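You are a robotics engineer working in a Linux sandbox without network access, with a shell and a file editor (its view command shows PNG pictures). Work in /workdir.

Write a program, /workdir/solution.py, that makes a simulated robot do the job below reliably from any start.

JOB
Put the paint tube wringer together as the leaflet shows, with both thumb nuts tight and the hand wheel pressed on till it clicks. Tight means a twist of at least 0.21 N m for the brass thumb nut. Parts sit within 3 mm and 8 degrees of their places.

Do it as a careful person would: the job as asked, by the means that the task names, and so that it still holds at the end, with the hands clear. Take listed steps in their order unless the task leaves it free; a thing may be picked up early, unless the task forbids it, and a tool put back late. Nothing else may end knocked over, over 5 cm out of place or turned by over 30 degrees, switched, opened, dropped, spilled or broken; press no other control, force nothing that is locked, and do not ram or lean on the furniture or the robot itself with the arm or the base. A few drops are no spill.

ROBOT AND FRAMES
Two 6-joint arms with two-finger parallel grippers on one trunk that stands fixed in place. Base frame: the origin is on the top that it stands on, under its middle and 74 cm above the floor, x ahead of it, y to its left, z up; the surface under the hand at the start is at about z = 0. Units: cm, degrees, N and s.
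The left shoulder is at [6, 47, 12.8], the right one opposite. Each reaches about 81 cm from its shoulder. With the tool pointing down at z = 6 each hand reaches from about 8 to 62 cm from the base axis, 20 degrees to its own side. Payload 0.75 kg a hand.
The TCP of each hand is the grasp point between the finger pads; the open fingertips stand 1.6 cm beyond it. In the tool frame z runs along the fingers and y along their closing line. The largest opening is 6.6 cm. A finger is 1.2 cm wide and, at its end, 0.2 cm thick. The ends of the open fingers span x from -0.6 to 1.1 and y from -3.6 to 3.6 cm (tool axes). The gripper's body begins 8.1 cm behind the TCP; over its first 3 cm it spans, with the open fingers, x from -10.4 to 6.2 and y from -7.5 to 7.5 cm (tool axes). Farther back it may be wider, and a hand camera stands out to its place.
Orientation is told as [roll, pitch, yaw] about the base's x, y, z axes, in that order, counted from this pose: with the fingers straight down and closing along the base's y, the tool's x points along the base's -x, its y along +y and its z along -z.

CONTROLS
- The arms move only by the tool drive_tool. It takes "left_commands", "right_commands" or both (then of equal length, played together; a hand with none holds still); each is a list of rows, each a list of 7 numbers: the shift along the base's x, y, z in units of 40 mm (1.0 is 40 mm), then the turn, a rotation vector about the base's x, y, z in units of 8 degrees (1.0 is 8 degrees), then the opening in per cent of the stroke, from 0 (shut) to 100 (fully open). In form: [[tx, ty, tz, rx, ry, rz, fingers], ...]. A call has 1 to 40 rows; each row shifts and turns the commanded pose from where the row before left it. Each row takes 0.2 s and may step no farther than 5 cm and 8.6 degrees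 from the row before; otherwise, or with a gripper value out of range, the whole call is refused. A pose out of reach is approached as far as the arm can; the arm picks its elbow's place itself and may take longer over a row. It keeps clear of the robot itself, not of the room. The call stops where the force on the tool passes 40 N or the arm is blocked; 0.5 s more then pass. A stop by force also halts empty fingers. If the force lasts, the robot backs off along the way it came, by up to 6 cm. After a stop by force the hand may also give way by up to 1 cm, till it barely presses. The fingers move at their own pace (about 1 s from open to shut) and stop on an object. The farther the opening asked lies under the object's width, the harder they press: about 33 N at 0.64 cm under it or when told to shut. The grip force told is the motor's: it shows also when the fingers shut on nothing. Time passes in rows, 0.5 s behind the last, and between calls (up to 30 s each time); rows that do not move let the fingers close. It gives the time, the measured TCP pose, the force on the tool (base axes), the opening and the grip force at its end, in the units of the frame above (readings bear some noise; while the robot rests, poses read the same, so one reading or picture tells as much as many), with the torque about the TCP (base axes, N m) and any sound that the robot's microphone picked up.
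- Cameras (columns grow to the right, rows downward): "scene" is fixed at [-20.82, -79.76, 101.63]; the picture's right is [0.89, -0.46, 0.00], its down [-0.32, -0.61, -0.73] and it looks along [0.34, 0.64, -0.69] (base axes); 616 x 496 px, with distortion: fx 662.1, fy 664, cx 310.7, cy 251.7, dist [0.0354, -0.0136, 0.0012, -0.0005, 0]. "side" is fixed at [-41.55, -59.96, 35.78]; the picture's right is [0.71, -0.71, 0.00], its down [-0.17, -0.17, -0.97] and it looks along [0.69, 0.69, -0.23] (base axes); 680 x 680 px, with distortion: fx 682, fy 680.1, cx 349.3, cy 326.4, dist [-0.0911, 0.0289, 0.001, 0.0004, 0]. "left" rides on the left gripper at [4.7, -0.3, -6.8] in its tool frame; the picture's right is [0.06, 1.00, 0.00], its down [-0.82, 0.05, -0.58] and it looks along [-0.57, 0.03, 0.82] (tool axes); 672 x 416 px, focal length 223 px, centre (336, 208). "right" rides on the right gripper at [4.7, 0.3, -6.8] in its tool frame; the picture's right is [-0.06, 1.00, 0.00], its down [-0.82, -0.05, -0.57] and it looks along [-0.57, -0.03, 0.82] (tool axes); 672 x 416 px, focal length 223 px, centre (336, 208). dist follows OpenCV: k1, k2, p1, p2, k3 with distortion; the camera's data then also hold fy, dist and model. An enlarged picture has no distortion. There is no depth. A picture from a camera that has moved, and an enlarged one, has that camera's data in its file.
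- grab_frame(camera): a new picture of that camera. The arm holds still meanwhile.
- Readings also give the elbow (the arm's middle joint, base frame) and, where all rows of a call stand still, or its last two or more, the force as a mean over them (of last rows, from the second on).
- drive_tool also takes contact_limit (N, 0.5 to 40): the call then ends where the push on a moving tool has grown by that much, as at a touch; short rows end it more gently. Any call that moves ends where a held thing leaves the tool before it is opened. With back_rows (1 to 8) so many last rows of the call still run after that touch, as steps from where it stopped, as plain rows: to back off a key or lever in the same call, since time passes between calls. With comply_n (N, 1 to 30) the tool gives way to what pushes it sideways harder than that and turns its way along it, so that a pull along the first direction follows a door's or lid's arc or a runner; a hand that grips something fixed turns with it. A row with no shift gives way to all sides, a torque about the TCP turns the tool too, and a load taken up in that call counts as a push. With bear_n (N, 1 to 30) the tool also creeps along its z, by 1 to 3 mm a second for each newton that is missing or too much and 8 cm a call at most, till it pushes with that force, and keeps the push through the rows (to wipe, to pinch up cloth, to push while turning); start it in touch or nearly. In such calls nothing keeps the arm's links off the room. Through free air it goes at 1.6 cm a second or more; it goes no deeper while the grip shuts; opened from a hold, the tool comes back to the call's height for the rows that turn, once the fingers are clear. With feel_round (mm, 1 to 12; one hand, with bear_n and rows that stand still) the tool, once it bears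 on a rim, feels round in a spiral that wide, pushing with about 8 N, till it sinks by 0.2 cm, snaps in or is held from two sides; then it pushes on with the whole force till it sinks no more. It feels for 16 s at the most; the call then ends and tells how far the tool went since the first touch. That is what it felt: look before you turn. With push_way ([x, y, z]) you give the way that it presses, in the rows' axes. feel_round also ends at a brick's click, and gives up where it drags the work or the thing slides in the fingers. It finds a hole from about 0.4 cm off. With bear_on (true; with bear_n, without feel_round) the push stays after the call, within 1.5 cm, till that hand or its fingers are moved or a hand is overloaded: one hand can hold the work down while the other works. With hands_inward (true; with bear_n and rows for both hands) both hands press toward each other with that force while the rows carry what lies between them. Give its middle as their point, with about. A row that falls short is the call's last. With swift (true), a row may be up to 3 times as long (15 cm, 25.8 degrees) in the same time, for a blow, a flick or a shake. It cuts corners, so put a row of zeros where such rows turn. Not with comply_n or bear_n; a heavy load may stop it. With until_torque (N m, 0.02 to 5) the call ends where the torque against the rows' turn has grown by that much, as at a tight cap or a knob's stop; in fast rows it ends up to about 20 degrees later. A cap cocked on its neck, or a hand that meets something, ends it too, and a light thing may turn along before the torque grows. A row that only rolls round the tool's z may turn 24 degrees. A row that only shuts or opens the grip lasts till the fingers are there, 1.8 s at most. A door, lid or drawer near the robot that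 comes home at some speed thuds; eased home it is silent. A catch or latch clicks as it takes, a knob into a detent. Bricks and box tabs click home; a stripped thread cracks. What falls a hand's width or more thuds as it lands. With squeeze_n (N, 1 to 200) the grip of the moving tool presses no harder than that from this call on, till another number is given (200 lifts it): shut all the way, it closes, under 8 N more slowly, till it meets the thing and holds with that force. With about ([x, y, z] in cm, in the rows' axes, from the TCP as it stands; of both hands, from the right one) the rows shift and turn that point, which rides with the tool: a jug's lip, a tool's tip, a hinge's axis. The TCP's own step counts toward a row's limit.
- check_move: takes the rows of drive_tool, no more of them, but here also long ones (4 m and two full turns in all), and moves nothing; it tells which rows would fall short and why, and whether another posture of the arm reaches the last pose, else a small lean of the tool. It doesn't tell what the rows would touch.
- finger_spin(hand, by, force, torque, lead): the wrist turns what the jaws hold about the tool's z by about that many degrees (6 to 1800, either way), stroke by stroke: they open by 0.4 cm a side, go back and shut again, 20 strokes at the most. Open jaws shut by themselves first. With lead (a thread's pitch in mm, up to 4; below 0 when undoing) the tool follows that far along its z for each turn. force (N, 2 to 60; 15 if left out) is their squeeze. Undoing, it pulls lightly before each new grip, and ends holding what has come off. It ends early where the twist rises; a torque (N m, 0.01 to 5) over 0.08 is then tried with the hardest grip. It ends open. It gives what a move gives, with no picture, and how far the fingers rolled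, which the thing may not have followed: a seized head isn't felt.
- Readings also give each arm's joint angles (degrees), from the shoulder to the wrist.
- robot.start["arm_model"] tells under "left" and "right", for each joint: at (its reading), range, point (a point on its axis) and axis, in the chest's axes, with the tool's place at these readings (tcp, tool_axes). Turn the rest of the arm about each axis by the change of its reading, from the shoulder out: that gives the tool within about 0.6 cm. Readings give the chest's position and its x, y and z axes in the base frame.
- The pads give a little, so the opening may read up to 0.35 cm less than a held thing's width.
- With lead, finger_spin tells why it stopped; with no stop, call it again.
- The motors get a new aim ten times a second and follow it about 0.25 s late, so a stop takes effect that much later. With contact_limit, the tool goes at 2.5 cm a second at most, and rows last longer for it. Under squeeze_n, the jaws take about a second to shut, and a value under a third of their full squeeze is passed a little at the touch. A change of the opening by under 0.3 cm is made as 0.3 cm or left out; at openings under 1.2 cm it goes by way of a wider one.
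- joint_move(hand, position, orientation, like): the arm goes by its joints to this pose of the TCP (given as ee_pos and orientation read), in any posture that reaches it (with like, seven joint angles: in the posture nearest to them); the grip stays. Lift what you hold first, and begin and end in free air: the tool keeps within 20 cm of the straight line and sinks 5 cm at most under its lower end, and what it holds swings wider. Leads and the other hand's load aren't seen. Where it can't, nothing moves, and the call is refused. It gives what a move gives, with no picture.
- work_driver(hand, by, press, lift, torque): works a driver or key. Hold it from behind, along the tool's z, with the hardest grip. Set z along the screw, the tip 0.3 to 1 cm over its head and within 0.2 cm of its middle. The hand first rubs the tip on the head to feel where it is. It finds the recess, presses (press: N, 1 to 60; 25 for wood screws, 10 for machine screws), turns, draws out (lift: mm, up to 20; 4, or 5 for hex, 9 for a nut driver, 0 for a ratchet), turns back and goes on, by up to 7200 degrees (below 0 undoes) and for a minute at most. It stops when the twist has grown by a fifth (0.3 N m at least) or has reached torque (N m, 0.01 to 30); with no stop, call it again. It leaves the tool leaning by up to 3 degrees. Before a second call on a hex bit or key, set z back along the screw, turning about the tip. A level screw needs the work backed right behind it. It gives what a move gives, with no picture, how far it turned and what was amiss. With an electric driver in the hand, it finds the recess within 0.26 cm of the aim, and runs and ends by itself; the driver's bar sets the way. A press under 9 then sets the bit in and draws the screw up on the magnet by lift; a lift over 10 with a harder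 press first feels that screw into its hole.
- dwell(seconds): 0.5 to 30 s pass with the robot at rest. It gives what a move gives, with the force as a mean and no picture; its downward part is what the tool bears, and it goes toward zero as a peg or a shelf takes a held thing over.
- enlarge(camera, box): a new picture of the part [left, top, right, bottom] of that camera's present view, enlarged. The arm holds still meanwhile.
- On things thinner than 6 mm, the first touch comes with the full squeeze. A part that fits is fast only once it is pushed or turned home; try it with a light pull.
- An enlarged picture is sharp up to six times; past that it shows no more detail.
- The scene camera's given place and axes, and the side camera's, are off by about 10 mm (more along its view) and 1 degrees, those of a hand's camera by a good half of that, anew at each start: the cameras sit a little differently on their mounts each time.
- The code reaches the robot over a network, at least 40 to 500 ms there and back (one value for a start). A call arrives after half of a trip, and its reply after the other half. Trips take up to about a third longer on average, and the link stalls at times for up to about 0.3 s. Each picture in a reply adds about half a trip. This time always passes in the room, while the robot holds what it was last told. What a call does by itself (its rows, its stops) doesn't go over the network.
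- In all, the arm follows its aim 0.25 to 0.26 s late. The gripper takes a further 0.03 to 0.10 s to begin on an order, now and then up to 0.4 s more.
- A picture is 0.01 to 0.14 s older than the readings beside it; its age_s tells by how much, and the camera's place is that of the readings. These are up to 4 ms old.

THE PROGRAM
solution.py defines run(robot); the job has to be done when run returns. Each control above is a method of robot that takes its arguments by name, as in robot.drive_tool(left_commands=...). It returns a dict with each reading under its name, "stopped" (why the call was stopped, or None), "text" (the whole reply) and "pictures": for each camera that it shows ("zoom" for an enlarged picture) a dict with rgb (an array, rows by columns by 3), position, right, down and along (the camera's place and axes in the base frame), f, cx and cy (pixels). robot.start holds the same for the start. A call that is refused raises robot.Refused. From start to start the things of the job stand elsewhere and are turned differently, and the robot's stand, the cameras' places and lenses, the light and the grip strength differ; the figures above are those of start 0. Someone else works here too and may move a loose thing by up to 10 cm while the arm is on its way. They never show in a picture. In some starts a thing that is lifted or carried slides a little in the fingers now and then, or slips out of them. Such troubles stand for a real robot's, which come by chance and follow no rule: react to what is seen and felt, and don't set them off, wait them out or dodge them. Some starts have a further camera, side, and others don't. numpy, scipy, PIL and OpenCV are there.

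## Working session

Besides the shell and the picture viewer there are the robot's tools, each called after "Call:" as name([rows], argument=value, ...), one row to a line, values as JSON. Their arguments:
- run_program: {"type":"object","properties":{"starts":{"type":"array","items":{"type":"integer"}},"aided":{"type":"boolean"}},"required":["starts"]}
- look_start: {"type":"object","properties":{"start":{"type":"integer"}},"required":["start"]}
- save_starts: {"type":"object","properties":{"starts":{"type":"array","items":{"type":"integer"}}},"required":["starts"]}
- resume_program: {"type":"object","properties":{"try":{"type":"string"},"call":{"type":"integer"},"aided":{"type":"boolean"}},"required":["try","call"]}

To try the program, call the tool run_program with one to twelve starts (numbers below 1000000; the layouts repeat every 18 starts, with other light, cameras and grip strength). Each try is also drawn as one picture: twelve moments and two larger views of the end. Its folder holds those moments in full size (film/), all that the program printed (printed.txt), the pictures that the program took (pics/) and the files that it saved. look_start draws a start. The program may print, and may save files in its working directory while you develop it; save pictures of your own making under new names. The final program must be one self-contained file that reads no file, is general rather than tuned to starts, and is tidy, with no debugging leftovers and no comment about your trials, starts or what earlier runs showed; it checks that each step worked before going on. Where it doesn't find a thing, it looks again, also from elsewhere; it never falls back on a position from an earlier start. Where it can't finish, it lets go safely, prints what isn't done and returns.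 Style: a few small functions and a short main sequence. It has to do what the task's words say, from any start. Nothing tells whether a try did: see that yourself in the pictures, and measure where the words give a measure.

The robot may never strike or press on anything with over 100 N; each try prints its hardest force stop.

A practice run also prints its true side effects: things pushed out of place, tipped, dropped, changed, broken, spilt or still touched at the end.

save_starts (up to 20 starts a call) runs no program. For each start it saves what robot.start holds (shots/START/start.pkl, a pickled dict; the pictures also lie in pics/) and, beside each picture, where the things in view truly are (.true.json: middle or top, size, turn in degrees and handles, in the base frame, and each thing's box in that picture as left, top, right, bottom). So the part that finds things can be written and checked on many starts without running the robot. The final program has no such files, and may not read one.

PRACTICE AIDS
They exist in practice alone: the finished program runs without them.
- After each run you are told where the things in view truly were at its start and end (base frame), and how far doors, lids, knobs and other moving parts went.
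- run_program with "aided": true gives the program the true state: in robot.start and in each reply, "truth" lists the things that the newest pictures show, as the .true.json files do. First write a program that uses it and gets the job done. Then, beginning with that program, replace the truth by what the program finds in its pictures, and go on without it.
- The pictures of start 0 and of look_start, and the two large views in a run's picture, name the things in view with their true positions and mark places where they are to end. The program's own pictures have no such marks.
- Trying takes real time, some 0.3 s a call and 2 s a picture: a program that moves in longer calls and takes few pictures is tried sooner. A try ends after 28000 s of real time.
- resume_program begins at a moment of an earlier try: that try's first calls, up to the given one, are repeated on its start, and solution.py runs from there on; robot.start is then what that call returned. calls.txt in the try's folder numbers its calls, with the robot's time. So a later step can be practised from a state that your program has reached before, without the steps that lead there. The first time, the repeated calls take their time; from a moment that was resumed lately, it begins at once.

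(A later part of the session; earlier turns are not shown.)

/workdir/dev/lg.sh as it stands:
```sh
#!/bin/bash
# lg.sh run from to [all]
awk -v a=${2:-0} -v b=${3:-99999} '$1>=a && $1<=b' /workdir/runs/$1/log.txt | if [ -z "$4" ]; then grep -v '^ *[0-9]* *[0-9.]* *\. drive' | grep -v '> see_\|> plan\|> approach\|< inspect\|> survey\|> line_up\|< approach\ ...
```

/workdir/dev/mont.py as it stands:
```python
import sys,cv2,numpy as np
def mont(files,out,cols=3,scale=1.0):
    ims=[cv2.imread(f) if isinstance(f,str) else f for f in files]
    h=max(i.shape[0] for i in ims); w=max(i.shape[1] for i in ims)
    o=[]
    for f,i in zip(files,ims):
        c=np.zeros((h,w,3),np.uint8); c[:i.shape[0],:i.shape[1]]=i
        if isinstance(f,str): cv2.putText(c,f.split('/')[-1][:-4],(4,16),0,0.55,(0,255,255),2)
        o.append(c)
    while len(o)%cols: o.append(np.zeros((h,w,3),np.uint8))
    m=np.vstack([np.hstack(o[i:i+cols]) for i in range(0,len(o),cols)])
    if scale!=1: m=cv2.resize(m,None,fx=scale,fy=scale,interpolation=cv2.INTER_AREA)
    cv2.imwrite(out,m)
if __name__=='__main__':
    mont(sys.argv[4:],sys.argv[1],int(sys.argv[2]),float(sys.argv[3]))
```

Call:
run_program(starts=[18,19,21,22,24,27,28,32], aided=true)

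```text
start 18: the program ran to its end; ended at 595 s after 286 calls; force stops 0; side effects: none; picture: runs/037_start18/film.png
truly, at the start (base frame, cm): brass roller middle [25.0, 28.2, 2.4], turned -54.0 degrees; steel roller middle [31.5, 29.0, 2.4], turned -55.0 degrees; white spacer block middle [19.7, 12.4, 0.7], turned 11.0 degrees; red pressure block middle [22.6, -14.8, 1.3], turned -112.0 degrees; white spacer block middle [19.5, -9.8, 0.7], turned -176.0 degrees; red pressure block middle [17.2, -24.1, 0.7], turned 146.0 degrees; bridge plate middle [39.5, 29.0, 1.8], turned -90.0 degrees; tube bed middle [39.4, -4.3, 3.0], turned -109.0 degrees; brass thumb nut middle [10.3, 0.6, 0.7], turned -158.0 degrees; brass thumb nut middle [31.5, -20.9, 1.3], turned 115.0 degrees; hand wheel middle [47.0, -21.3, 1.7], turned 150.0 degrees; wringer frame middle [29.0, 9.0, 6.5], turned -90.0 degrees; wringer board middle [33.0, 9.0, 1.3], turned -90.0 degrees; wringer leaflet middle [58.6, 6.8, 13.3], turned -88.0 degrees
truly, at the end (base frame, cm): brass roller middle [31.0, 8.2, 5.8], turned -3.0 degrees; steel roller middle [31.1, 8.9, 8.4], turned 180.0 degrees; white spacer block middle [31.0, 4.4, 7.1], turned 90.0 degrees; red pressure block middle [31.0, 4.4, 9.7], turned -90.0 degrees; white spacer block middle [31.0, 13.6, 7.1], turned -90.0 degrees; red pressure block middle [31.0, 13.4, 9.7], turned -90.0 degrees; bridge plate middle [31.1, 9.0, 10.9], turned -90.0 degrees; tube bed middle [39.4, -4.3, 3.0], turned -109.0 degrees; brass thumb nut middle [10.3, 0.6, 0.7], turned -158.0 degrees; brass thumb nut middle [31.5, -20.9, 1.3], turned 115.0 degrees; hand wheel middle [47.0, -21.3, 1.7], turned 150.0 degrees; wringer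 frame middle [29.0, 9.0, 6.5], turned -90.0 degrees; wringer board middle [33.0, 9.0, 1.3], turned -90.0 degrees; wringer leaflet middle [58.6, 6.8, 13.3], turned -88.0 degrees
white spacer block: it does not show in its place
bridge plate: the frame does not show where it stood
bridge plate: the frame does not show where it stood
bridge plate: the frame does not show where it stood
bridge plate: the frame does not show where it stood
bridge plate: the frame does not show where it stood
bridge plate: the frame does not show where it stood

start 19: the program ran to its end; ended at 535 s after 269 calls; force stops 0; side effects: none; picture: runs/037_start19/film.png
truly, at the start (base frame, cm): brass roller middle [25.0, 28.2, 2.4], turned -54.0 degrees; steel roller middle [31.5, 29.0, 2.4], turned -56.0 degrees; white spacer block middle [17.0, 3.4, 0.7], turned -153.0 degrees; red pressure block middle [10.0, -13.7, 0.7], turned 137.0 degrees; white spacer block middle [20.1, -9.5, 0.8], turned -100.0 degrees; red pressure block middle [11.5, -23.8, 0.7], turned -179.0 degrees; bridge plate middle [39.5, 29.0, 1.8], turned -90.0 degrees; tube bed middle [41.1, -6.0, 3.0], turned -70.0 degrees; brass thumb nut middle [12.6, 3.7, 0.7], turned 175.0 degrees; brass thumb nut middle [31.8, -20.8, 1.3], turned -15.0 degrees; hand wheel middle [37.3, -17.9, 2.1], turned -2.0 degrees; wringer frame middle [29.0, 9.0, 6.5], turned -90.0 degrees; wringer leaflet middle [57.9, -1.2, 13.3], turned -88.0 degrees; wringer board middle [33.0, 9.0, 1.3], turned -90.0 degrees; saucer leaflet middle [62.8, 56.5, 13.3], turned -90.0 degrees
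truly, at the end (base frame, cm): brass roller middle [31.0, 8.1, 5.8], turned -3.0 degrees; steel roller middle [31.0, 8.9, 8.4], turned 0.0 degrees; white spacer block middle [31.0, 4.4, 7.1], turned -90.0 degrees; red pressure block middle [31.0, 4.4, 9.7], turned -90.0 degrees; white spacer block middle [31.0, 13.6, 7.1], turned -90.0 degrees; red pressure block middle [31.0, 13.5, 9.7], turned -90.0 degrees; bridge plate middle [31.0, 9.0, 10.9], turned -90.0 degrees; tube bed middle [41.1, -6.0, 3.0], turned -70.0 degrees; brass thumb nut middle [12.6, 3.7, 0.7], turned 175.0 degrees; brass thumb nut middle [31.8, -20.8, 1.3], turned -15.0 degrees; hand wheel middle [37.3, -17.9, 2.1], turned -2.0 degrees; wringer frame middle [29.0, 9.0, 6.5], turned -90.0 degrees; wringer board middle [33.0, 9.0, 1.3], turned -90.0 degrees; wringer leaflet middle [57.9, -1.2, 13.3], turned -88.0 degrees
white spacer block: it has moved
white spacer block: it is not where it was
bridge plate: the frame does not show where it stood
bridge plate: the frame does not show where it stood
bridge plate: the frame does not show where it stood
bridge plate: the frame does not show where it stood
bridge plate: the frame does not show where it stood

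start 21: the program ran to its end; ended at 722 s after 338 calls; force stops 0; side effects: none; picture: runs/037_start21/film.png
truly, at the start (base frame, cm): brass roller middle [20.0, 23.2, 2.4], turned -56.0 degrees; steel roller middle [26.5, 24.0, 2.4], turned -57.0 degrees; white spacer block middle [15.0, 2.7, 0.8], turned -150.0 degrees; red pressure block middle [23.9, -23.6, 1.3], turned -50.0 degrees; white spacer block middle [25.6, -12.8, 1.3], turned 33.0 degrees; red pressure block middle [15.0, -29.8, 0.7], turned 52.0 degrees; bridge plate middle [34.5, 24.0, 1.8], turned -90.0 degrees; tube bed middle [34.9, 7.7, 3.0], turned 1.0 degrees; brass thumb nut middle [28.6, -6.4, 1.3], turned 81.0 degrees; brass thumb nut middle [1.8, -18.4, 0.7], turned -30.0 degrees; hand wheel middle [39.3, -24.6, 2.1], turned -102.0 degrees; wringer leaflet middle [54.1, -1.0, 13.3], turned -92.0 degrees; wringer frame middle [24.0, 4.0, 6.5], turned -90.0 degrees; wringer board middle [28.0, 4.0, 1.3], turned -90.0 degrees
truly, at the end (base frame, cm): brass roller middle [26.0, 3.1, 5.8], turned -10.0 degrees; steel roller middle [26.1, 3.9, 8.4], turned -180.0 degrees; white spacer block middle [26.0, -0.6, 7.1], turned -90.0 degrees; red pressure block middle [26.0, -0.6, 9.7], turned -90.0 degrees; white spacer block middle [26.0, 8.5, 7.1], turned 90.0 degrees; red pressure block middle [26.0, 8.4, 9.7], turned 90.0 degrees; bridge plate middle [26.0, 3.9, 10.9], turned -90.0 degrees; tube bed middle [34.9, 7.7, 3.0], turned 1.0 degrees; brass thumb nut middle [28.6, -6.4, 1.3], turned 81.0 degrees; brass thumb nut middle [1.8, -18.4, 0.7], turned -30.0 degrees; hand wheel middle [39.3, -24.6, 2.1], turned -102.0 degrees; wringer frame middle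 [24.0, 4.0, 6.5], turned -90.0 degrees; wringer board middle [28.0, 4.0, 1.3], turned -90.0 degrees; wringer leaflet middle [54.1, -1.0, 13.3], turned -92.0 degrees
white spacer block: it does not show in its place
bridge plate: the frame does not show where it stood
bridge plate: the frame does not show where it stood
bridge plate: the frame does not show where it stood
bridge plate: the frame does not show where it stood
bridge plate: the frame does not show where it stood
bridge plate: the frame does not show where it stood

start 22: the program ran to its end; ended at 669 s after 329 calls; force stops 0; side effects: none; picture: runs/037_start22/film.png
truly, at the start (base frame, cm): brass roller middle [25.0, 28.2, 2.4], turned -55.0 degrees; steel roller middle [31.5, 29.0, 2.4], turned -56.0 degrees; white spacer block middle [13.1, 3.3, 0.7], turned -155.0 degrees; red pressure block middle [31.3, -11.9, 1.3], turned -102.0 degrees; white spacer block middle [20.6, -8.3, 1.1], turned 70.0 degrees; red pressure block middle [18.3, -21.0, 0.7], turned 179.0 degrees; bridge plate middle [39.5, 29.0, 1.8], turned -90.0 degrees; tube bed middle [42.1, 3.0, 3.0], turned 81.0 degrees; brass thumb nut middle [29.6, -2.0, 1.3], turned -119.0 degrees; brass thumb nut middle [13.9, -11.7, 0.7], turned 105.0 degrees; hand wheel middle [46.7, -23.1, 1.7], turned -113.0 degrees; wringer frame middle [29.0, 9.0, 6.5], turned -90.0 degrees; wringer board middle [33.0, 9.0, 1.3], turned -90.0 degrees; wringer leaflet middle [57.9, 11.2, 13.3], turned -92.0 degrees; saucer leaflet middle [62.8, 56.5, 13.3], turned -90.0 degrees
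truly, at the end (base frame, cm): brass roller middle [31.0, 8.1, 5.8], turned -176.0 degrees; steel roller middle [31.0, 8.9, 8.4], turned 180.0 degrees; white spacer block middle [31.0, 4.4, 7.1], turned -90.0 degrees; red pressure block middle [31.0, 4.4, 9.7], turned -90.0 degrees; white spacer block middle [31.0, 13.5, 7.1], turned 90.0 degrees; red pressure block middle [31.0, 13.5, 9.7], turned 90.0 degrees; bridge plate middle [31.1, 8.9, 10.9], turned -90.0 degrees; tube bed middle [42.1, 3.0, 3.0], turned 81.0 degrees; brass thumb nut middle [29.6, -2.0, 1.3], turned -119.0 degrees; brass thumb nut middle [13.9, -11.7, 0.7], turned 105.0 degrees; hand wheel middle [46.7, -23.1, 1.7], turned -113.0 degrees; wringer frame middle [29.0, 9.0, 6.5], turned -90.0 degrees; wringer board middle [33.0, 9.0, 1.3], turned -90.0 degrees; wringer leaflet middle [57.9, 11.2, 13.3], turned -92.0 degrees
white spacer block: it has moved
white spacer block: it is not where it was
bridge plate: the frame does not show where it stood
bridge plate: the frame does not show where it stood
bridge plate: the frame does not show where it stood
bridge plate: the frame does not show where it stood
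bridge plate: the frame does not show where it stood

start 24: the program ran to its end; ended at 1037 s after 542 calls; force stops 0; side effects: none; picture: runs/037_start24/film.png
truly, at the start (base frame, cm): brass roller middle [25.0, 23.2, 2.4], turned -54.0 degrees; steel roller middle [31.5, 24.0, 2.4], turned -55.0 degrees; white spacer block middle [16.5, -4.3, 0.7], turned 165.0 degrees; red pressure block middle [19.6, -20.6, 0.9], turned 24.0 degrees; white spacer block middle [20.1, -14.9, 0.9], turned -159.0 degrees; red pressure block middle [6.0, -21.9, 0.7], turned -129.0 degrees; bridge plate middle [39.5, 24.0, 1.8], turned -90.0 degrees; tube bed middle [40.1, -1.7, 3.0], turned 48.0 degrees; brass thumb nut middle [28.5, -6.7, 1.3], turned -170.0 degrees; brass thumb nut middle [31.2, -26.2, 1.3], turned -17.0 degrees; hand wheel middle [36.3, -18.1, 2.1], turned -13.0 degrees; wringer frame middle [29.0, 4.0, 6.5], turned -90.0 degrees; wringer board middle [33.0, 4.0, 1.3], turned -90.0 degrees; wringer leaflet middle [58.4, -3.2, 13.3], turned -94.0 degrees
truly, at the end (base frame, cm): brass roller middle [30.1, 4.6, 5.8], turned -1.0 degrees; steel roller middle [30.1, 5.5, 8.4], turned 4.0 degrees; white spacer block middle [30.2, 1.0, 7.1], turned 92.0 degrees; red pressure block middle [30.3, 1.0, 9.7], turned -88.0 degrees; bridge plate middle [30.1, 5.6, 10.9], turned -88.0 degrees; tube bed middle [40.1, -1.7, 3.0], turned 48.0 degrees; brass thumb nut middle [31.7, 1.1, 12.0], turned 123.0 degrees; brass thumb nut middle [28.4, 10.0, 12.0], turned 8.0 degrees; hand wheel middle [36.3, -18.1, 2.1], turned -13.0 degrees; wringer frame middle [28.1, 5.5, 6.5], turned -88.0 degrees; wringer board middle [32.9, 4.1,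 1.3], turned -90.0 degrees; wringer leaflet middle [58.4, -3.2, 13.3], turned -94.0 degrees
white spacer block: it does not show in its place
bridge plate: the frame does not show where it stood
thumb nut: it does not show on its stud
tube bed: no hand can take it as it lies
tube bed: no hand can take it as it lies
tube bed: no hand can take it as it lies
tube bed: no hand can take it as it lies

start 27: the program ran to its end; ended at 640 s after 292 calls; force stops 0; side effects: none; picture: runs/037_start27/film.png
truly, at the start (base frame, cm): brass roller middle [25.0, 28.2, 2.4], turned -53.0 degrees; steel roller middle [31.5, 29.0, 2.4], turned -54.0 degrees; white spacer block middle [16.8, -3.1, 0.7], turned -172.0 degrees; red pressure block middle [29.8, -23.5, 0.9], turned -99.0 degrees; white spacer block middle [30.2, -9.2, 1.3], turned -90.0 degrees; red pressure block middle [23.6, -21.5, 1.3], turned 42.0 degrees; bridge plate middle [39.5, 29.0, 1.8], turned -90.0 degrees; tube bed middle [38.1, -3.4, 3.0], turned -32.0 degrees; brass thumb nut middle [25.5, -3.2, 1.3], turned -46.0 degrees; brass thumb nut middle [34.6, -25.0, 0.7], turned -122.0 degrees; hand wheel middle [50.0, -23.3, 1.5], turned 155.0 degrees; wringer frame middle [29.0, 9.0, 6.5], turned -90.0 degrees; wringer board middle [33.0, 9.0, 1.3], turned -90.0 degrees; wringer leaflet middle [59.2, 3.9, 13.3], turned -94.0 degrees
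truly, at the end (base frame, cm): brass roller middle [31.0, 8.0, 5.8], turned -5.0 degrees; steel roller middle [31.1, 8.9, 8.4], turned 180.0 degrees; white spacer block middle [31.0, 4.4, 7.1], turned -90.0 degrees; red pressure block middle [31.1, 13.4, 9.7], turned 91.0 degrees; white spacer block middle [31.1, 13.5, 7.1], turned -90.0 degrees; red pressure block middle [31.1, 4.4, 9.7], turned 90.0 degrees; bridge plate middle [31.1, 8.9, 10.9], turned -90.0 degrees; tube bed middle [38.1, -3.4, 3.0], turned -32.0 degrees; brass thumb nut middle [25.5, -3.2, 1.3], turned -46.0 degrees; brass thumb nut middle [34.6, -25.0, 0.7], turned -122.0 degrees; hand wheel middle [50.0, -23.3, 1.5], turned 155.0 degrees; wringer frame middle [29.0, 9.0, 6.5], turned -90.0 degrees; wringer board middle [33.0, 9.0, 1.3], turned -90.0 degrees; wringer leaflet middle [59.2, 3.9, 13.3], turned -94.0 degrees
bridge plate: the frame does not show where it stood
bridge plate: the frame does not show where it stood
bridge plate: the frame does not show where it stood
bridge plate: the frame does not show where it stood
bridge plate: the frame does not show where it stood
bridge plate: the frame does not show where it stood
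bridge plate: the frame does not show where it stood

start 28: the program ran to its end; ended at 557 s after 290 calls; force stops 0; side effects: none; picture: runs/037_start28/film.png
truly, at the start (base frame, cm): brass roller middle [25.0, 28.2, 2.4], turned -54.0 degrees; steel roller middle [31.5, 29.0, 2.4], turned -56.0 degrees; white spacer block middle [14.4, 1.2, 0.7], turned 40.0 degrees; red pressure block middle [11.2, -10.6, 0.7], turned 161.0 degrees; white spacer block middle [46.4, -15.7, 0.9], turned 172.0 degrees; red pressure block middle [13.9, -27.2, 0.7], turned -119.0 degrees; bridge plate middle [39.5, 29.0, 1.8], turned -90.0 degrees; tube bed middle [40.2, 2.1, 3.0], turned -93.0 degrees; brass thumb nut middle [16.1, -6.1, 0.7], turned 77.0 degrees; brass thumb nut middle [29.7, -16.9, 1.3], turned -88.0 degrees; hand wheel middle [37.4, -21.4, 2.1], turned -92.0 degrees; wringer frame middle [29.0, 9.0, 6.5], turned -90.0 degrees; wringer board middle [33.0, 9.0, 1.3], turned -90.0 degrees; wringer leaflet middle [59.2, 9.6, 13.3], turned -86.0 degrees
truly, at the end (base frame, cm): brass roller middle [31.0, 8.1, 5.8], turned -8.0 degrees; steel roller middle [31.1, 8.9, 8.4], turned 0.0 degrees; white spacer block middle [31.0, 4.4, 7.1], turned 90.0 degrees; red pressure block middle [31.0, 4.4, 9.8], turned -90.0 degrees; white spacer block middle [31.0, 13.5, 7.1], turned -90.0 degrees; red pressure block middle [31.0, 13.4, 9.7], turned -90.0 degrees; bridge plate middle [31.1, 8.9, 10.9], turned -90.0 degrees; tube bed middle [40.2, 2.1, 3.0], turned -93.0 degrees; brass thumb nut middle [16.1, -6.1, 0.7], turned 77.0 degrees; brass thumb nut middle [29.7, -16.9, 1.3], turned -88.0 degrees; hand wheel middle [37.4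, -21.4, 2.1], turned -92.0 degrees; wringer frame middle [29.0, 9.0, 6.5], turned -90.0 degrees; wringer board middle [33.0, 9.0, 1.3], turned -90.0 degrees; wringer leaflet middle [59.2, 9.6, 13.3], turned -86.0 degrees
bridge plate: the frame does not show where it stood
bridge plate: the frame does not show where it stood
bridge plate: the frame does not show where it stood
bridge plate: the frame does not show where it stood
bridge plate: the frame does not show where it stood
bridge plate: the frame does not show where it stood
bridge plate: the frame does not show where it stood

start 32: the program ran to its end; ended at 986 s after 559 calls; force stops 0; side effects: none; picture: runs/037_start32/film.png
truly, at the start (base frame, cm): brass roller middle [25.0, 28.2, 2.4], turned -54.0 degrees; steel roller middle [31.5, 29.0, 2.4], turned -55.0 degrees; white spacer block middle [29.8, -4.1, 1.3], turned -81.0 degrees; red pressure block middle [20.2, -11.9, 0.8], turned -13.0 degrees; white spacer block middle [32.3, -9.3, 1.3], turned -150.0 degrees; red pressure block middle [25.7, -25.4, 0.7], turned -103.0 degrees; bridge plate middle [39.5, 29.0, 1.8], turned -90.0 degrees; tube bed middle [40.2, 8.4, 3.0], turned -97.0 degrees; brass thumb nut middle [4.6, 7.2, 0.7], turned -103.0 degrees; brass thumb nut middle [29.7, -18.6, 1.3], turned 116.0 degrees; hand wheel middle [42.0, -24.7, 1.7], turned -156.0 degrees; wringer frame middle [29.0, 9.0, 6.5], turned -90.0 degrees; wringer board middle [33.0, 9.0, 1.3], turned -90.0 degrees; wringer leaflet middle [58.7, 1.1, 13.3], turned -84.0 degrees
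truly, at the end (base frame, cm): brass roller middle [30.9, 9.3, 5.8], turned 2.0 degrees; steel roller middle [30.7, 10.0, 8.4], turned 3.0 degrees; white spacer block middle [30.6, 14.6, 7.1], turned 92.0 degrees; red pressure block middle [30.9, 5.5, 9.7], turned 92.0 degrees; white spacer block middle [31.0, 5.5, 7.1], turned -88.0 degrees; red pressure block middle [30.6, 14.6, 9.7], turned -87.0 degrees; bridge plate middle [30.8, 10.1, 10.9], turned -87.0 degrees; tube bed middle [25.5, 9.8, 4.4], turned 92.0 degrees; brass thumb nut middle [29.1, 14.5, 12.0], turned -145.0 degrees; brass thumb nut middle [32.5, 5.6, 12.0], turned 12.0 degrees; hand wheel middle [31.1, 2.8, 5.8], turned -178.0 degrees; wringer frame middle [28.8, 10.0, 6.5], turned -88.0 degrees; wringer board middle [32.9, 9.2, 1.3], turned -90.0 degrees
white spacer block: it has moved
bridge plate: the frame does not show where it stood
The wringer is put together.
```

```bash
cd /workdir; for s in 18 19 21 22 24 27 28 32; do echo "== $s"; grep -E '^ *[0-9]+ +[0-9.]+ +!|END' runs/037_start$s/log.txt | sed 's/  */ /g' | grep -v 'see_frame\|! fetch\|! approach' | grep -v 'check the frame' | cut -c1-120; done; echo; grep -h -A1 "see FRAME.*" /dev/null; for s in 18 19 21 22 24 27 28 32; do echo "== $s checks"; awk '/> check/{n=$0; f=1} f&&/see /{printf "%s %s | ", $4, $5} /(<|!) check/{f=0; print $1}' runs/037_start$s/log.txt | head -9; done
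```

```text
== 18
 258 560.9 ! recover the frame does not show where it stood
 265 568.9 ! recover the frame does not show where it stood
 272 577.2 ! recover the frame does not show where it stood
 279 585.6 ! recover the frame does not show where it stood
 286 594.3 ! recover the frame does not show where it stood
 286 594.3 END real 1310
== 19
 74 203.6 ! grasp it has moved
 248 512.1 ! recover the frame does not show where it stood
 255 519.6 ! recover the frame does not show where it stood
 262 527.1 ! recover the frame does not show where it stood
 269 534.4 ! recover the frame does not show where it stood
 269 534.4 END real 1200
== 21
 310 690.1 ! recover the frame does not show where it stood
 317 698.2 ! recover the frame does not show where it stood
 324 706.3 ! recover the frame does not show where it stood
 331 714.0 ! recover the frame does not show where it stood
 338 721.5 ! recover the frame does not show where it stood
 338 721.5 END real 1545
== 22
 86 229.6 ! grasp it has moved
 298 631.3 ! recover the frame does not show where it stood
 322 660.7 ! recover the frame does not show where it stood
 329 668.7 ! recover the frame does not show where it stood
 329 668.7 END real 1451
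== 24
 394 785.5 ! reach_nut it does not show on its stud
 394 785.5 ! tighten it does not show on its stud
 530 1024.3 ! plan no hand can take it as it lies
 534 1028.5 ! plan no hand can take it as it lies
 538 1032.9 ! plan no hand can take it as it lies
 542 1037.4 ! plan no hand can take it as it lies
 542 1037.4 END real 2224
== 27
 257 593.6 ! recover the frame does not show where it stood
 264 602.9 ! recover the frame does not show where it stood
 271 611.8 ! recover the frame does not show where it stood
 278 620.9 ! recover the frame does not show where it stood
 285 629.8 ! recover the frame does not show where it stood
 292 638.7 ! recover the frame does not show where it stood
 292 638.7 END real 1370
== 28
 255 519.2 ! recover the frame does not show where it stood
 262 526.4 ! recover the frame does not show where it stood
 269 534.0 ! recover the frame does not show where it stood
 276 541.4 ! recover the frame does not show where it stood
 283 548.8 ! recover the frame does not show where it stood
 290 556.4 ! recover the frame does not show where it stood
 290 556.4 END real 1228
== 32
 112 260.7 ! grasp it has moved
 112 260.7 ! check it has moved
 559 985.6 END real 2189

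== 18 checks
FRAME 0.79 | BRASS 0.83 | 73
FRAME 0.83 | BLOCK 0.49 | 95
FRAME 0.85 | BLOCK 0.52 | 102
FRAME 0.82 | BLOCK 0.76 | 123
FRAME 0.81 | STEEL 0.83 | 151
FRAME 0.83 | BLOCK 0.88 | 189
FRAME 0.79 | BLOCK 0.87 | 226
FRAME 0.33 | FRAME 0.35 | 251
FRAME 0.34 | FRAME 0.39 | 258
== 19 checks
FRAME 0.69 | BRASS 0.74 | 70
FRAME 0.83 | BLOCK 0.36 | 88
FRAME 0.77 | BLOCK 0.28 | 91
FRAME 0.82 | BLOCK 0.74 | 119
FRAME 0.78 | BLOCK 0.77 | 140
FRAME 0.75 | STEEL 0.70 | 161
FRAME 0.79 | BLOCK 0.81 | 181
FRAME 0.76 | BLOCK 0.81 | 218
FRAME 0.38 | FRAME 0.40 | 241
== 21 checks
FRAME 0.69 | BRASS 0.78 | 131
FRAME 0.83 | BLOCK 0.47 | 153
FRAME 0.84 | BLOCK 0.84 | 160
FRAME 0.80 | BLOCK 0.81 | 182
FRAME 0.78 | STEEL 0.73 | 203
FRAME 0.83 | BLOCK 0.83 | 243
FRAME 0.76 | BLOCK 0.86 | 281
FRAME 0.44 | FRAME 0.46 | 303
FRAME 0.47 | FRAME 0.48 | 310
== 22 checks
FRAME 0.73 | BRASS 0.77 | 82
FRAME 0.84 | BLOCK 0.40 | 100
FRAME 0.79 | BLOCK 0.31 | 103
FRAME 0.82 | BLOCK 0.84 | 142
FRAME 0.76 | BLOCK 0.84 | 165
FRAME 0.81 | STEEL 0.77 | 185
FRAME 0.81 | BLOCK 0.81 | 225
FRAME 0.76 | BLOCK 0.80 | 268
FRAME 0.43 | FRAME 0.41 | 291
== 24 checks
FRAME 0.78 | BRASS 0.83 | 76
FRAME 0.83 | BLOCK 0.47 | 114
FRAME 0.82 | BLOCK 0.61 | 121
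FRAME 0.79 | BLOCK 0.77 | 142
FRAME 0.82 | STEEL 0.78 | 167
FRAME 0.81 | BLOCK 0.86 | 204
FRAME 0.80 | BLOCK 0.88 | 241
FRAME 0.36 | FRAME 0.44 | 267
FRAME 0.53 | PLATE 0.81 | 274
== 27 checks
FRAME 0.66 | BRASS 0.72 | 75
FRAME 0.75 | BLOCK 0.73 | 96
FRAME 0.69 | BLOCK 0.74 | 134
FRAME 0.71 | STEEL 0.68 | 155
FRAME 0.73 | BLOCK 0.76 | 192
FRAME 0.71 | BLOCK 0.78 | 228
FRAME 0.41 | FRAME 0.37 | 250
FRAME 0.44 | FRAME 0.41 | 257
FRAME 0.41 | FRAME 0.39 | 264
== 28 checks
FRAME 0.76 | BRASS 0.78 | 80
FRAME 0.86 | BLOCK 0.81 | 103
FRAME 0.83 | BLOCK 0.80 | 143
FRAME 0.80 | STEEL 0.76 | 163
FRAME 0.82 | BLOCK 0.83 | 186
FRAME 0.79 | BLOCK 0.84 | 225
FRAME 0.41 | FRAME 0.45 | 248
FRAME 0.41 | FRAME 0.46 | 255
FRAME 0.41 | FRAME 0.45 | 262
== 32 checks
FRAME 0.77 | BRASS 0.80 | 88
FRAME 0.81 | BLOCK 0.51 | BLOCK 0.31 | 112
FRAME 0.83 | BLOCK 0.74 | 119
FRAME 0.83 | BLOCK 0.80 | 142
FRAME 0.82 | STEEL 0.78 | 162
FRAME 0.83 | BLOCK 0.85 | 184
FRAME 0.82 | BLOCK 0.85 | 223
FRAME 0.34 | FRAME 0.37 | 246
FRAME 0.45 | FRAME 0.48 | PLATE 0.81 | 254
```

```bash
cd /workdir && cat dev/ov.py; for p in "18 95" "18 102" "21 153" "21 160" "24 114" "32 111" "32 112" "19 88" "22 100"; do set -- $p; awk -v c=$2 '$1==c && /see BLOCK/' runs/037_start$1/log.txt | sed "s/  */ /g; s/^/$1:/" | cut -c1-160; done
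```

```text
# usage: ov.py run cols scale ids...   (ids: picture numbers or a-b)
import sys,glob,cv2
sys.path.insert(0,'/workdir/dev')
from mont import mont
run,cols,scale=sys.argv[1],int(sys.argv[2]),float(sys.argv[3]); fs=[]
for a in sys.argv[4:]:
    lo,hi=(a.split('-')*2)[:2]
    for i in range(int(lo),int(hi)+1): fs+=glob.glob(f'/workdir/runs/{run}/ov/*_{i:03d}.jpg')
mont([cv2.imread(f) for f in fs],'/workdir/v/a.png',cols,scale)
18: 95 245.3 see BLOCK 0.49 [30.77 4.75 7.61] rot [ 6.2 -0.5 1.1] true [31.0, 4.4, 7.1] yaw 90.0 tilt 0 #71
18: 102 254.0 see BLOCK 0.52 [30.96 4.81 7.15] rot [ 3.8 -0.2 0.9] true [31.0, 4.4, 7.1] yaw 90.0 tilt 0 #73
21: 153 412.4 see BLOCK 0.47 [25.52 -0.42 7.04] rot [ 0.8 -6.2 -0.3] true [26.0, -0.6, 7.1] yaw -90.0 tilt 0 #135
21: 160 421.4 see BLOCK 0.84 [25.82 -0.77 7.14] rot [-0.5 -0.4 -0.3] true [26.0, -0.6, 7.1] yaw -90.0 tilt 0 #137
24: 114 294.0 see BLOCK 0.47 [30.63 -0.25 7.16] rot [2.3 0.9 0.4] true [31.0, -0.6, 7.1] yaw 90.0 tilt 0 #85
32: 112 260.7 see BLOCK 0.31 [30.88 4.72 7.47] rot [4.7 1.3 0.4] true [31.0, 4.6, 7.1] yaw -90.0 tilt 0 #94
19: 88 227.7 see BLOCK 0.36 [30.54 4.88 7.59] rot [3.1 3.6 0.8] true [20.1, -9.5, 0.8] yaw -100.0 tilt 16 #66
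22: 100 253.3 see BLOCK 0.40 [30.46 5.15 7.2 ] rot [1.4 0.4 1.6] true [20.6, -8.3, 1.1] yaw 70.0 tilt 37 #78
```

```bash
cd /workdir && cat > dev/ovs.py <<'EOF'
# usage: ovs.py run cols scale start:id ...
import sys,glob,cv2
sys.path.insert(0,'/workdir/dev')
from mont import mont
run,cols,scale=sys.argv[1],int(sys.argv[2]),float(sys.argv[3]); fs=[]
for a in sys.argv[4:]:
    s,i=a.split(':'); fs+=glob.glob(f'/workdir/runs/{run}_start{s}/ov/*_{int(i):03d}.jpg')
mont([cv2.imread(f) for f in fs],'/workdir/v/a.png',cols,scale)
EOF
python3 dev/ovs.py 037 3 0.62 18:71 18:73 21:135 21:137 24:85 19:66
```

```text
(no output)
```

View /workdir/v/a.png

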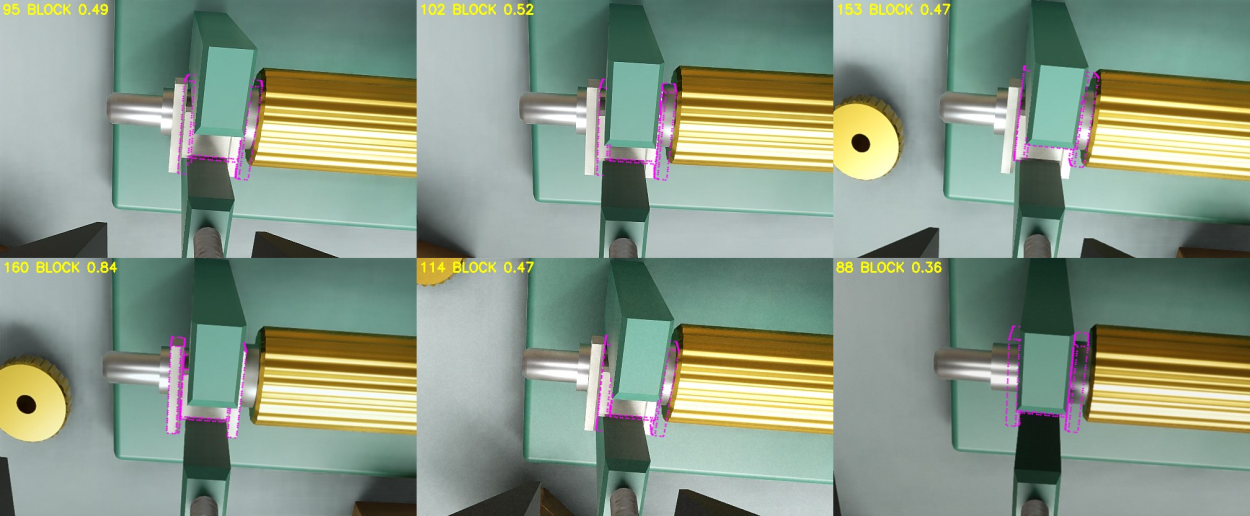

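```bash
cd /workdir && dev/lg.sh 037_start19 70 100 | cut -c1-170; echo; dev/lg.sh 037_start22 82 112 | cut -c1-170
```

```text
 70 194.8 see BRASS 0.74 [30.84 9.31 5.75] rot [-0.3 0.1 1.1] true [31.0, 8.2, 5.8] yaw -74.0 tilt 90 #57
 70 194.8 < check True cpu 0.8
 70 194.8 CHECKPOINT before white spacer block
 70 194.8 > fetch white spacer block
 70 194.8 < plan (left,grip(w1.75 z[ 0. 0. -1.] p[0. 0. 1.2] True),[17.16 3.61 0.84],None) cpu 0.2
 71 200.3 > inspect left white spacer block [17.16 3.61 0.84]
 72 200.3 see BLOCK 0.70 [16.96 3.55 0.71] rot [ -0.3 -0.2 118.4] true [17.0, 3.4, 0.7] yaw -153.0 tilt 0 #58
 72 200.3 see BLOCK 0.72 [16.96 3.55 0.71] rot [ 0.6 -0.5 -61.5] true [17.0, 3.4, 0.7] yaw -153.0 tilt 0 #59
 72 200.3 > grasp left white spacer block grip(w1.75 z[ 0. 0. -1.] p[0. 0. 1.2] True) [16.96 3.55 0.71]
 74 203.6 see BLOCK 0.03 [17.86 3.44 0.78] rot [ 0.2 -0.5 -62. ] true [13.1, -3.0, 0.7] yaw -153.0 tilt 0 #60
 74 203.6 ! grasp it has moved
 74 203.6 ! fetch it has moved
 74 203.6 CHECKPOINT mishap white spacer block
 74 203.6 > recover white spacer block
 78 209.8 CHECKPOINT before white spacer block
 78 209.8 > fetch white spacer block
 78 209.8 < plan (left,grip(w1.75 z[ 0. 0. -1.] p[0. 0. 1.2] True),[16.96 3.55 0.71],None) cpu 0.2
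 79 213.0 > inspect left white spacer block [16.96 3.55 0.71]
 80 213.0 see BLOCK 0.04 [19.3 2.98 0.82] rot [ 0. -0.5 73.8] true [13.1, -3.0, 0.7] yaw -153.0 tilt 0 #61
 80 213.0 see BLOCK 0.06 [19.21 3.04 0.94] rot [17.6 24.4 86.8] true [13.1, -3.0, 0.7] yaw -153.0 tilt 0 #62
 80 213.0 > inspect left white spacer block [16.96 3.55 0.71] 4
 81 213.0 see BLOCK 0.26 [20.95 1.71 1.1 ] rot [-68.2 71. 66.9] true [13.1, -3.0, 0.7] yaw -153.0 tilt 0 #63
 81 213.0 see BLOCK 0.27 [21.12 4.27 1.1 ] rot [ 18.5 13. -87.2] true [13.1, -3.0, 0.7] yaw -153.0 tilt 0 #64
 81 213.0 ! approach it is not where it was
 81 213.0 ! fetch it is not where it was
 81 213.0 CHECKPOINT mishap white spacer block
 81 213.0 > recover white spacer block
 86 227.7 > check left white spacer block grip(w1.75 z[ 0. 0. -1.] p[0. 0. 1.2] True)
 87 227.7 see FRAME 0.83 [28.84 9.26 0.02] rot [-0. 0.1 1.1] true [29.0, 9.0, 6.5] yaw -90.0 tilt 0 #65
 88 227.7 see BLOCK 0.36 [30.54 4.88 7.59] rot [3.1 3.6 0.8] true [20.1, -9.5, 0.8] yaw -100.0 tilt 16 #66
 88 227.7 < check False cpu 1.0
 89 236.8 > check left white spacer block grip(w1.75 z[ 0. 0. -1.] p[0. 0. 1.2] True)
 90 236.8 see FRAME 0.77 [28.89 9.22 0.03] rot [ 0.1 -0.1 1.1] true [29.0, 9.0, 6.5] yaw -90.0 tilt 0 #67
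 91 236.8 see BLOCK 0.28 [31.02 5.05 7.47] rot [-1.8 3.9 0.7] true [20.1, -9.5, 0.8] yaw -100.0 tilt 16 #68
 91 236.8 < check False cpu 1.1
 91 236.8 < recover None cpu 2.3
 91 236.8 CHECKPOINT before white spacer block
 91 236.8 > fetch white spacer block
 93 244.4 > inspect left white spacer block [36.43 26.72 1.45]
 94 244.4 see BLOCK 0.25 [36.31 25.79 1.45] rot [64.1 73.6 76.2] true [13.1, -3.0, 0.7] yaw -153.0 tilt 0 #69
 94 244.4 see BLOCK 0.34 [36.32 26.87 1.79] rot [ 29. 10.8 -85. ] true [13.1, -3.0, 0.7] yaw -153.0 tilt 0 #70
 94 244.4 > inspect left white spacer block [36.04 33. 1.52]
 95 244.4 see BLOCK 0.21 [36.47 31.78 1.2 ] rot [-0.3 0.1 88.5] true [13.1, -3.0, 0.7] yaw -153.0 tilt 0 #71
 95 244.4 see BLOCK 0.32 [36.4 32.29 1.25] rot [ 31.5 16.3 -71.2] true [13.1, -3.0, 0.7] yaw -153.0 tilt 0 #72
 97 255.5 > inspect right white spacer block [12.93 -3.07 0.86]
 98 255.5 see BLOCK 0.77 [12.94 -3.16 0.95] rot [ 0.8 0.5 117.8] true [13.1, -3.0, 0.7] yaw -153.0 tilt 0 #73
 98 255.5 see BLOCK 0.77 [12.95 -3.17 0.96] rot [ 1. 0.5 117.8] true [13.1, -3.0, 0.7] yaw -153.0 tilt 0 #74
 98 255.5 < survey None cpu 12.8
 98 255.5 < plan (left,grip(w1.75 z[ 0. 0. -1.] p[0. 0. 1.2] True),[12.94 -3.16 0.95],None) cpu 0.4
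 100 270.4 > inspect left white spacer block [12.94 -3.16 0.95]

 82 219.5 see BRASS 0.77 [30.66 9.72 5.71] rot [-0.1 0.1 1.3] true [31.0, 8.1, 5.8] yaw -74.0 tilt 90 #69
 82 219.5 < check True cpu 1.0
 82 219.5 CHECKPOINT before white spacer block
 82 219.5 > fetch white spacer block
 82 219.5 < plan (left,grip(w1.75 z[ 0. 0. -1.] p[0. 0. 1.2] True),[12.97 3.29 1.05],None) cpu 0.3
 83 225.5 > inspect left white spacer block [12.97 3.29 1.05]
 84 225.5 see BLOCK 0.64 [12.91 3.85 0.8 ] rot [ -0.3 -0.2 115.9] true [13.1, 3.3, 0.7] yaw -155.0 tilt 0 #70
 84 225.5 see BLOCK 0.64 [12.91 3.85 0.8 ] rot [ -0.4 -0.2 116. ] true [13.1, 3.3, 0.7] yaw -155.0 tilt 0 #71
 84 225.5 > grasp left white spacer block grip(w1.75 z[ 0. 0. -1.] p[0. 0. 1.2] True) [12.91 3.85 0.8 ]
 86 229.6 see BLOCK 0.04 [12.46 3.47 0.89] rot [ 0.3 -0.1 -63.9] true [9.8, -2.8, 0.7] yaw -156.0 tilt 0 #72
 86 229.6 ! grasp it has moved
 86 229.6 ! fetch it has moved
 86 229.6 CHECKPOINT mishap white spacer block
 86 229.6 > recover white spacer block
 90 235.7 CHECKPOINT before white spacer block
 90 235.7 > fetch white spacer block
 90 235.7 < plan (left,grip(w1.75 z[ 0. 0. -1.] p[0. 0. 1.2] True),[12.91 3.85 0.8 ],None) cpu 0.3
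 91 239.3 > inspect left white spacer block [12.91 3.85 0.8 ]
 92 239.3 see BLOCK 0.06 [15.11 3.24 1.12] rot [-91.3 51.3 90.5] true [9.8, -2.8, 0.7] yaw -156.0 tilt 0 #73
 92 239.3 see BLOCK 0.07 [15.18 3.26 1.08] rot [24.6 6.7 29.3] true [9.8, -2.8, 0.7] yaw -156.0 tilt 0 #74
 92 239.3 > inspect left white spacer block [12.91 3.85 0.8 ] 4
 93 239.3 see BLOCK 0.24 [11.61 0.07 0.81] rot [-22.7 88.9 20.6] true [9.8, -2.8, 0.7] yaw -156.0 tilt 0 #75
 93 239.3 see BLOCK 0.28 [11.65 0.44 1.23] rot [-65. 17.7 124.4] true [9.8, -2.8, 0.7] yaw -156.0 tilt 0 #76
 93 239.3 ! approach it is not where it was
 93 239.3 ! fetch it is not where it was
 93 239.3 CHECKPOINT mishap white spacer block
 93 239.3 > recover white spacer block
 98 253.3 > check left white spacer block grip(w1.75 z[ 0. 0. -1.] p[0. 0. 1.2] True)
 99 253.3 see FRAME 0.84 [28.63 9.58 0.03] rot [-0.1 -0. 1.3] true [29.0, 9.0, 6.5] yaw -90.0 tilt 0 #77
 100 253.3 see BLOCK 0.40 [30.46 5.15 7.2 ] rot [1.4 0.4 1.6] true [20.6, -8.3, 1.1] yaw 70.0 tilt 37 #78
 100 253.3 < check False cpu 0.9
 101 262.4 > check left white spacer block grip(w1.75 z[ 0. 0. -1.] p[0. 0. 1.2] True)
 102 262.4 see FRAME 0.79 [28.72 9.58 0.05] rot [ 0. -0.1 1.3] true [29.0, 9.0, 6.5] yaw -90.0 tilt 0 #79
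 103 262.4 see BLOCK 0.31 [30.47 5.2 7.94] rot [ 0.7 -1.1 3.4] true [20.6, -8.3, 1.1] yaw 70.0 tilt 37 #80
 103 262.4 < check False cpu 1.1
 103 262.4 < recover None cpu 2.1
 103 262.4 CHECKPOINT before white spacer block
 103 262.4 > fetch white spacer block
 105 270.0 > inspect left white spacer block [46.31 19.05 1.56]
 106 270.0 see BLOCK 0.26 [47.88 18.4 0.55] rot [72.4 72. 65.9] true [31.3, -11.9, 1.3] yaw -102.0 tilt 0 #81
 106 270.0 see BLOCK 0.39 [47.64 18.21 0.92] rot [ -0.2 25.7 161.2] true [31.3, -11.9, 1.3] yaw -102.0 tilt 0 #82
 106 270.0 > inspect left white spacer block [36.08 26.27 1.55]
 107 270.0 see BLOCK 0.28 [35.96 26.32 1.5 ] rot [69.8 71. 70. ] true [20.6, -8.3, 1.1] yaw 70.0 tilt 37 #83
 107 270.0 see BLOCK 0.34 [36.28 27.25 1.18] rot [ 26.1 13.2 -75.8] true [20.6, -8.3, 1.1] yaw 70.0 tilt 37 #84
 107 270.0 > inspect left white spacer block [48.13 18.53 0.67]
 108 270.0 see BLOCK 0.25 [47.94 18.34 0.53] rot [72.8 71.8 65.7] true [31.3, -11.9, 1.3] yaw -102.0 tilt 0 #85
 108 270.0 see BLOCK 0.37 [48.96 17.73 0.75] rot [ -5.4 27. 161.2] true [31.3, -11.9, 1.3] yaw -102.0 tilt 0 #86
 110 284.2 > inspect right white spacer block [21.24 15.72 1.72]
 111 284.2 see BLOCK 0.23 [21.46 16.08 1.03] rot [-1.8 -1.3 91.6] true [9.8, -2.8, 0.7] yaw -156.0 tilt 0 #87
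 111 284.2 see BLOCK 0.26 [21.48 15.99 1.1 ] rot [-4.9 -2.8 90.8] true [9.8, -2.8, 0.7] yaw -156.0 tilt 0 #88
 111 284.2 > inspect right white spacer block [47.85 14.25 1.54]
 112 284.2 see BLOCK 0.32 [48.22 12.87 1.02] rot [69.4 68.4 67.3] true [31.3, -11.9, 1.3] yaw -102.0 tilt 0 #89
 112 284.2 see BLOCK 0.34 [49.3 14.15 0.78] rot [-7.2 -2.6 59.2] true [31.3, -11.9, 1.3] yaw -102.0 tilt 0 #90
```

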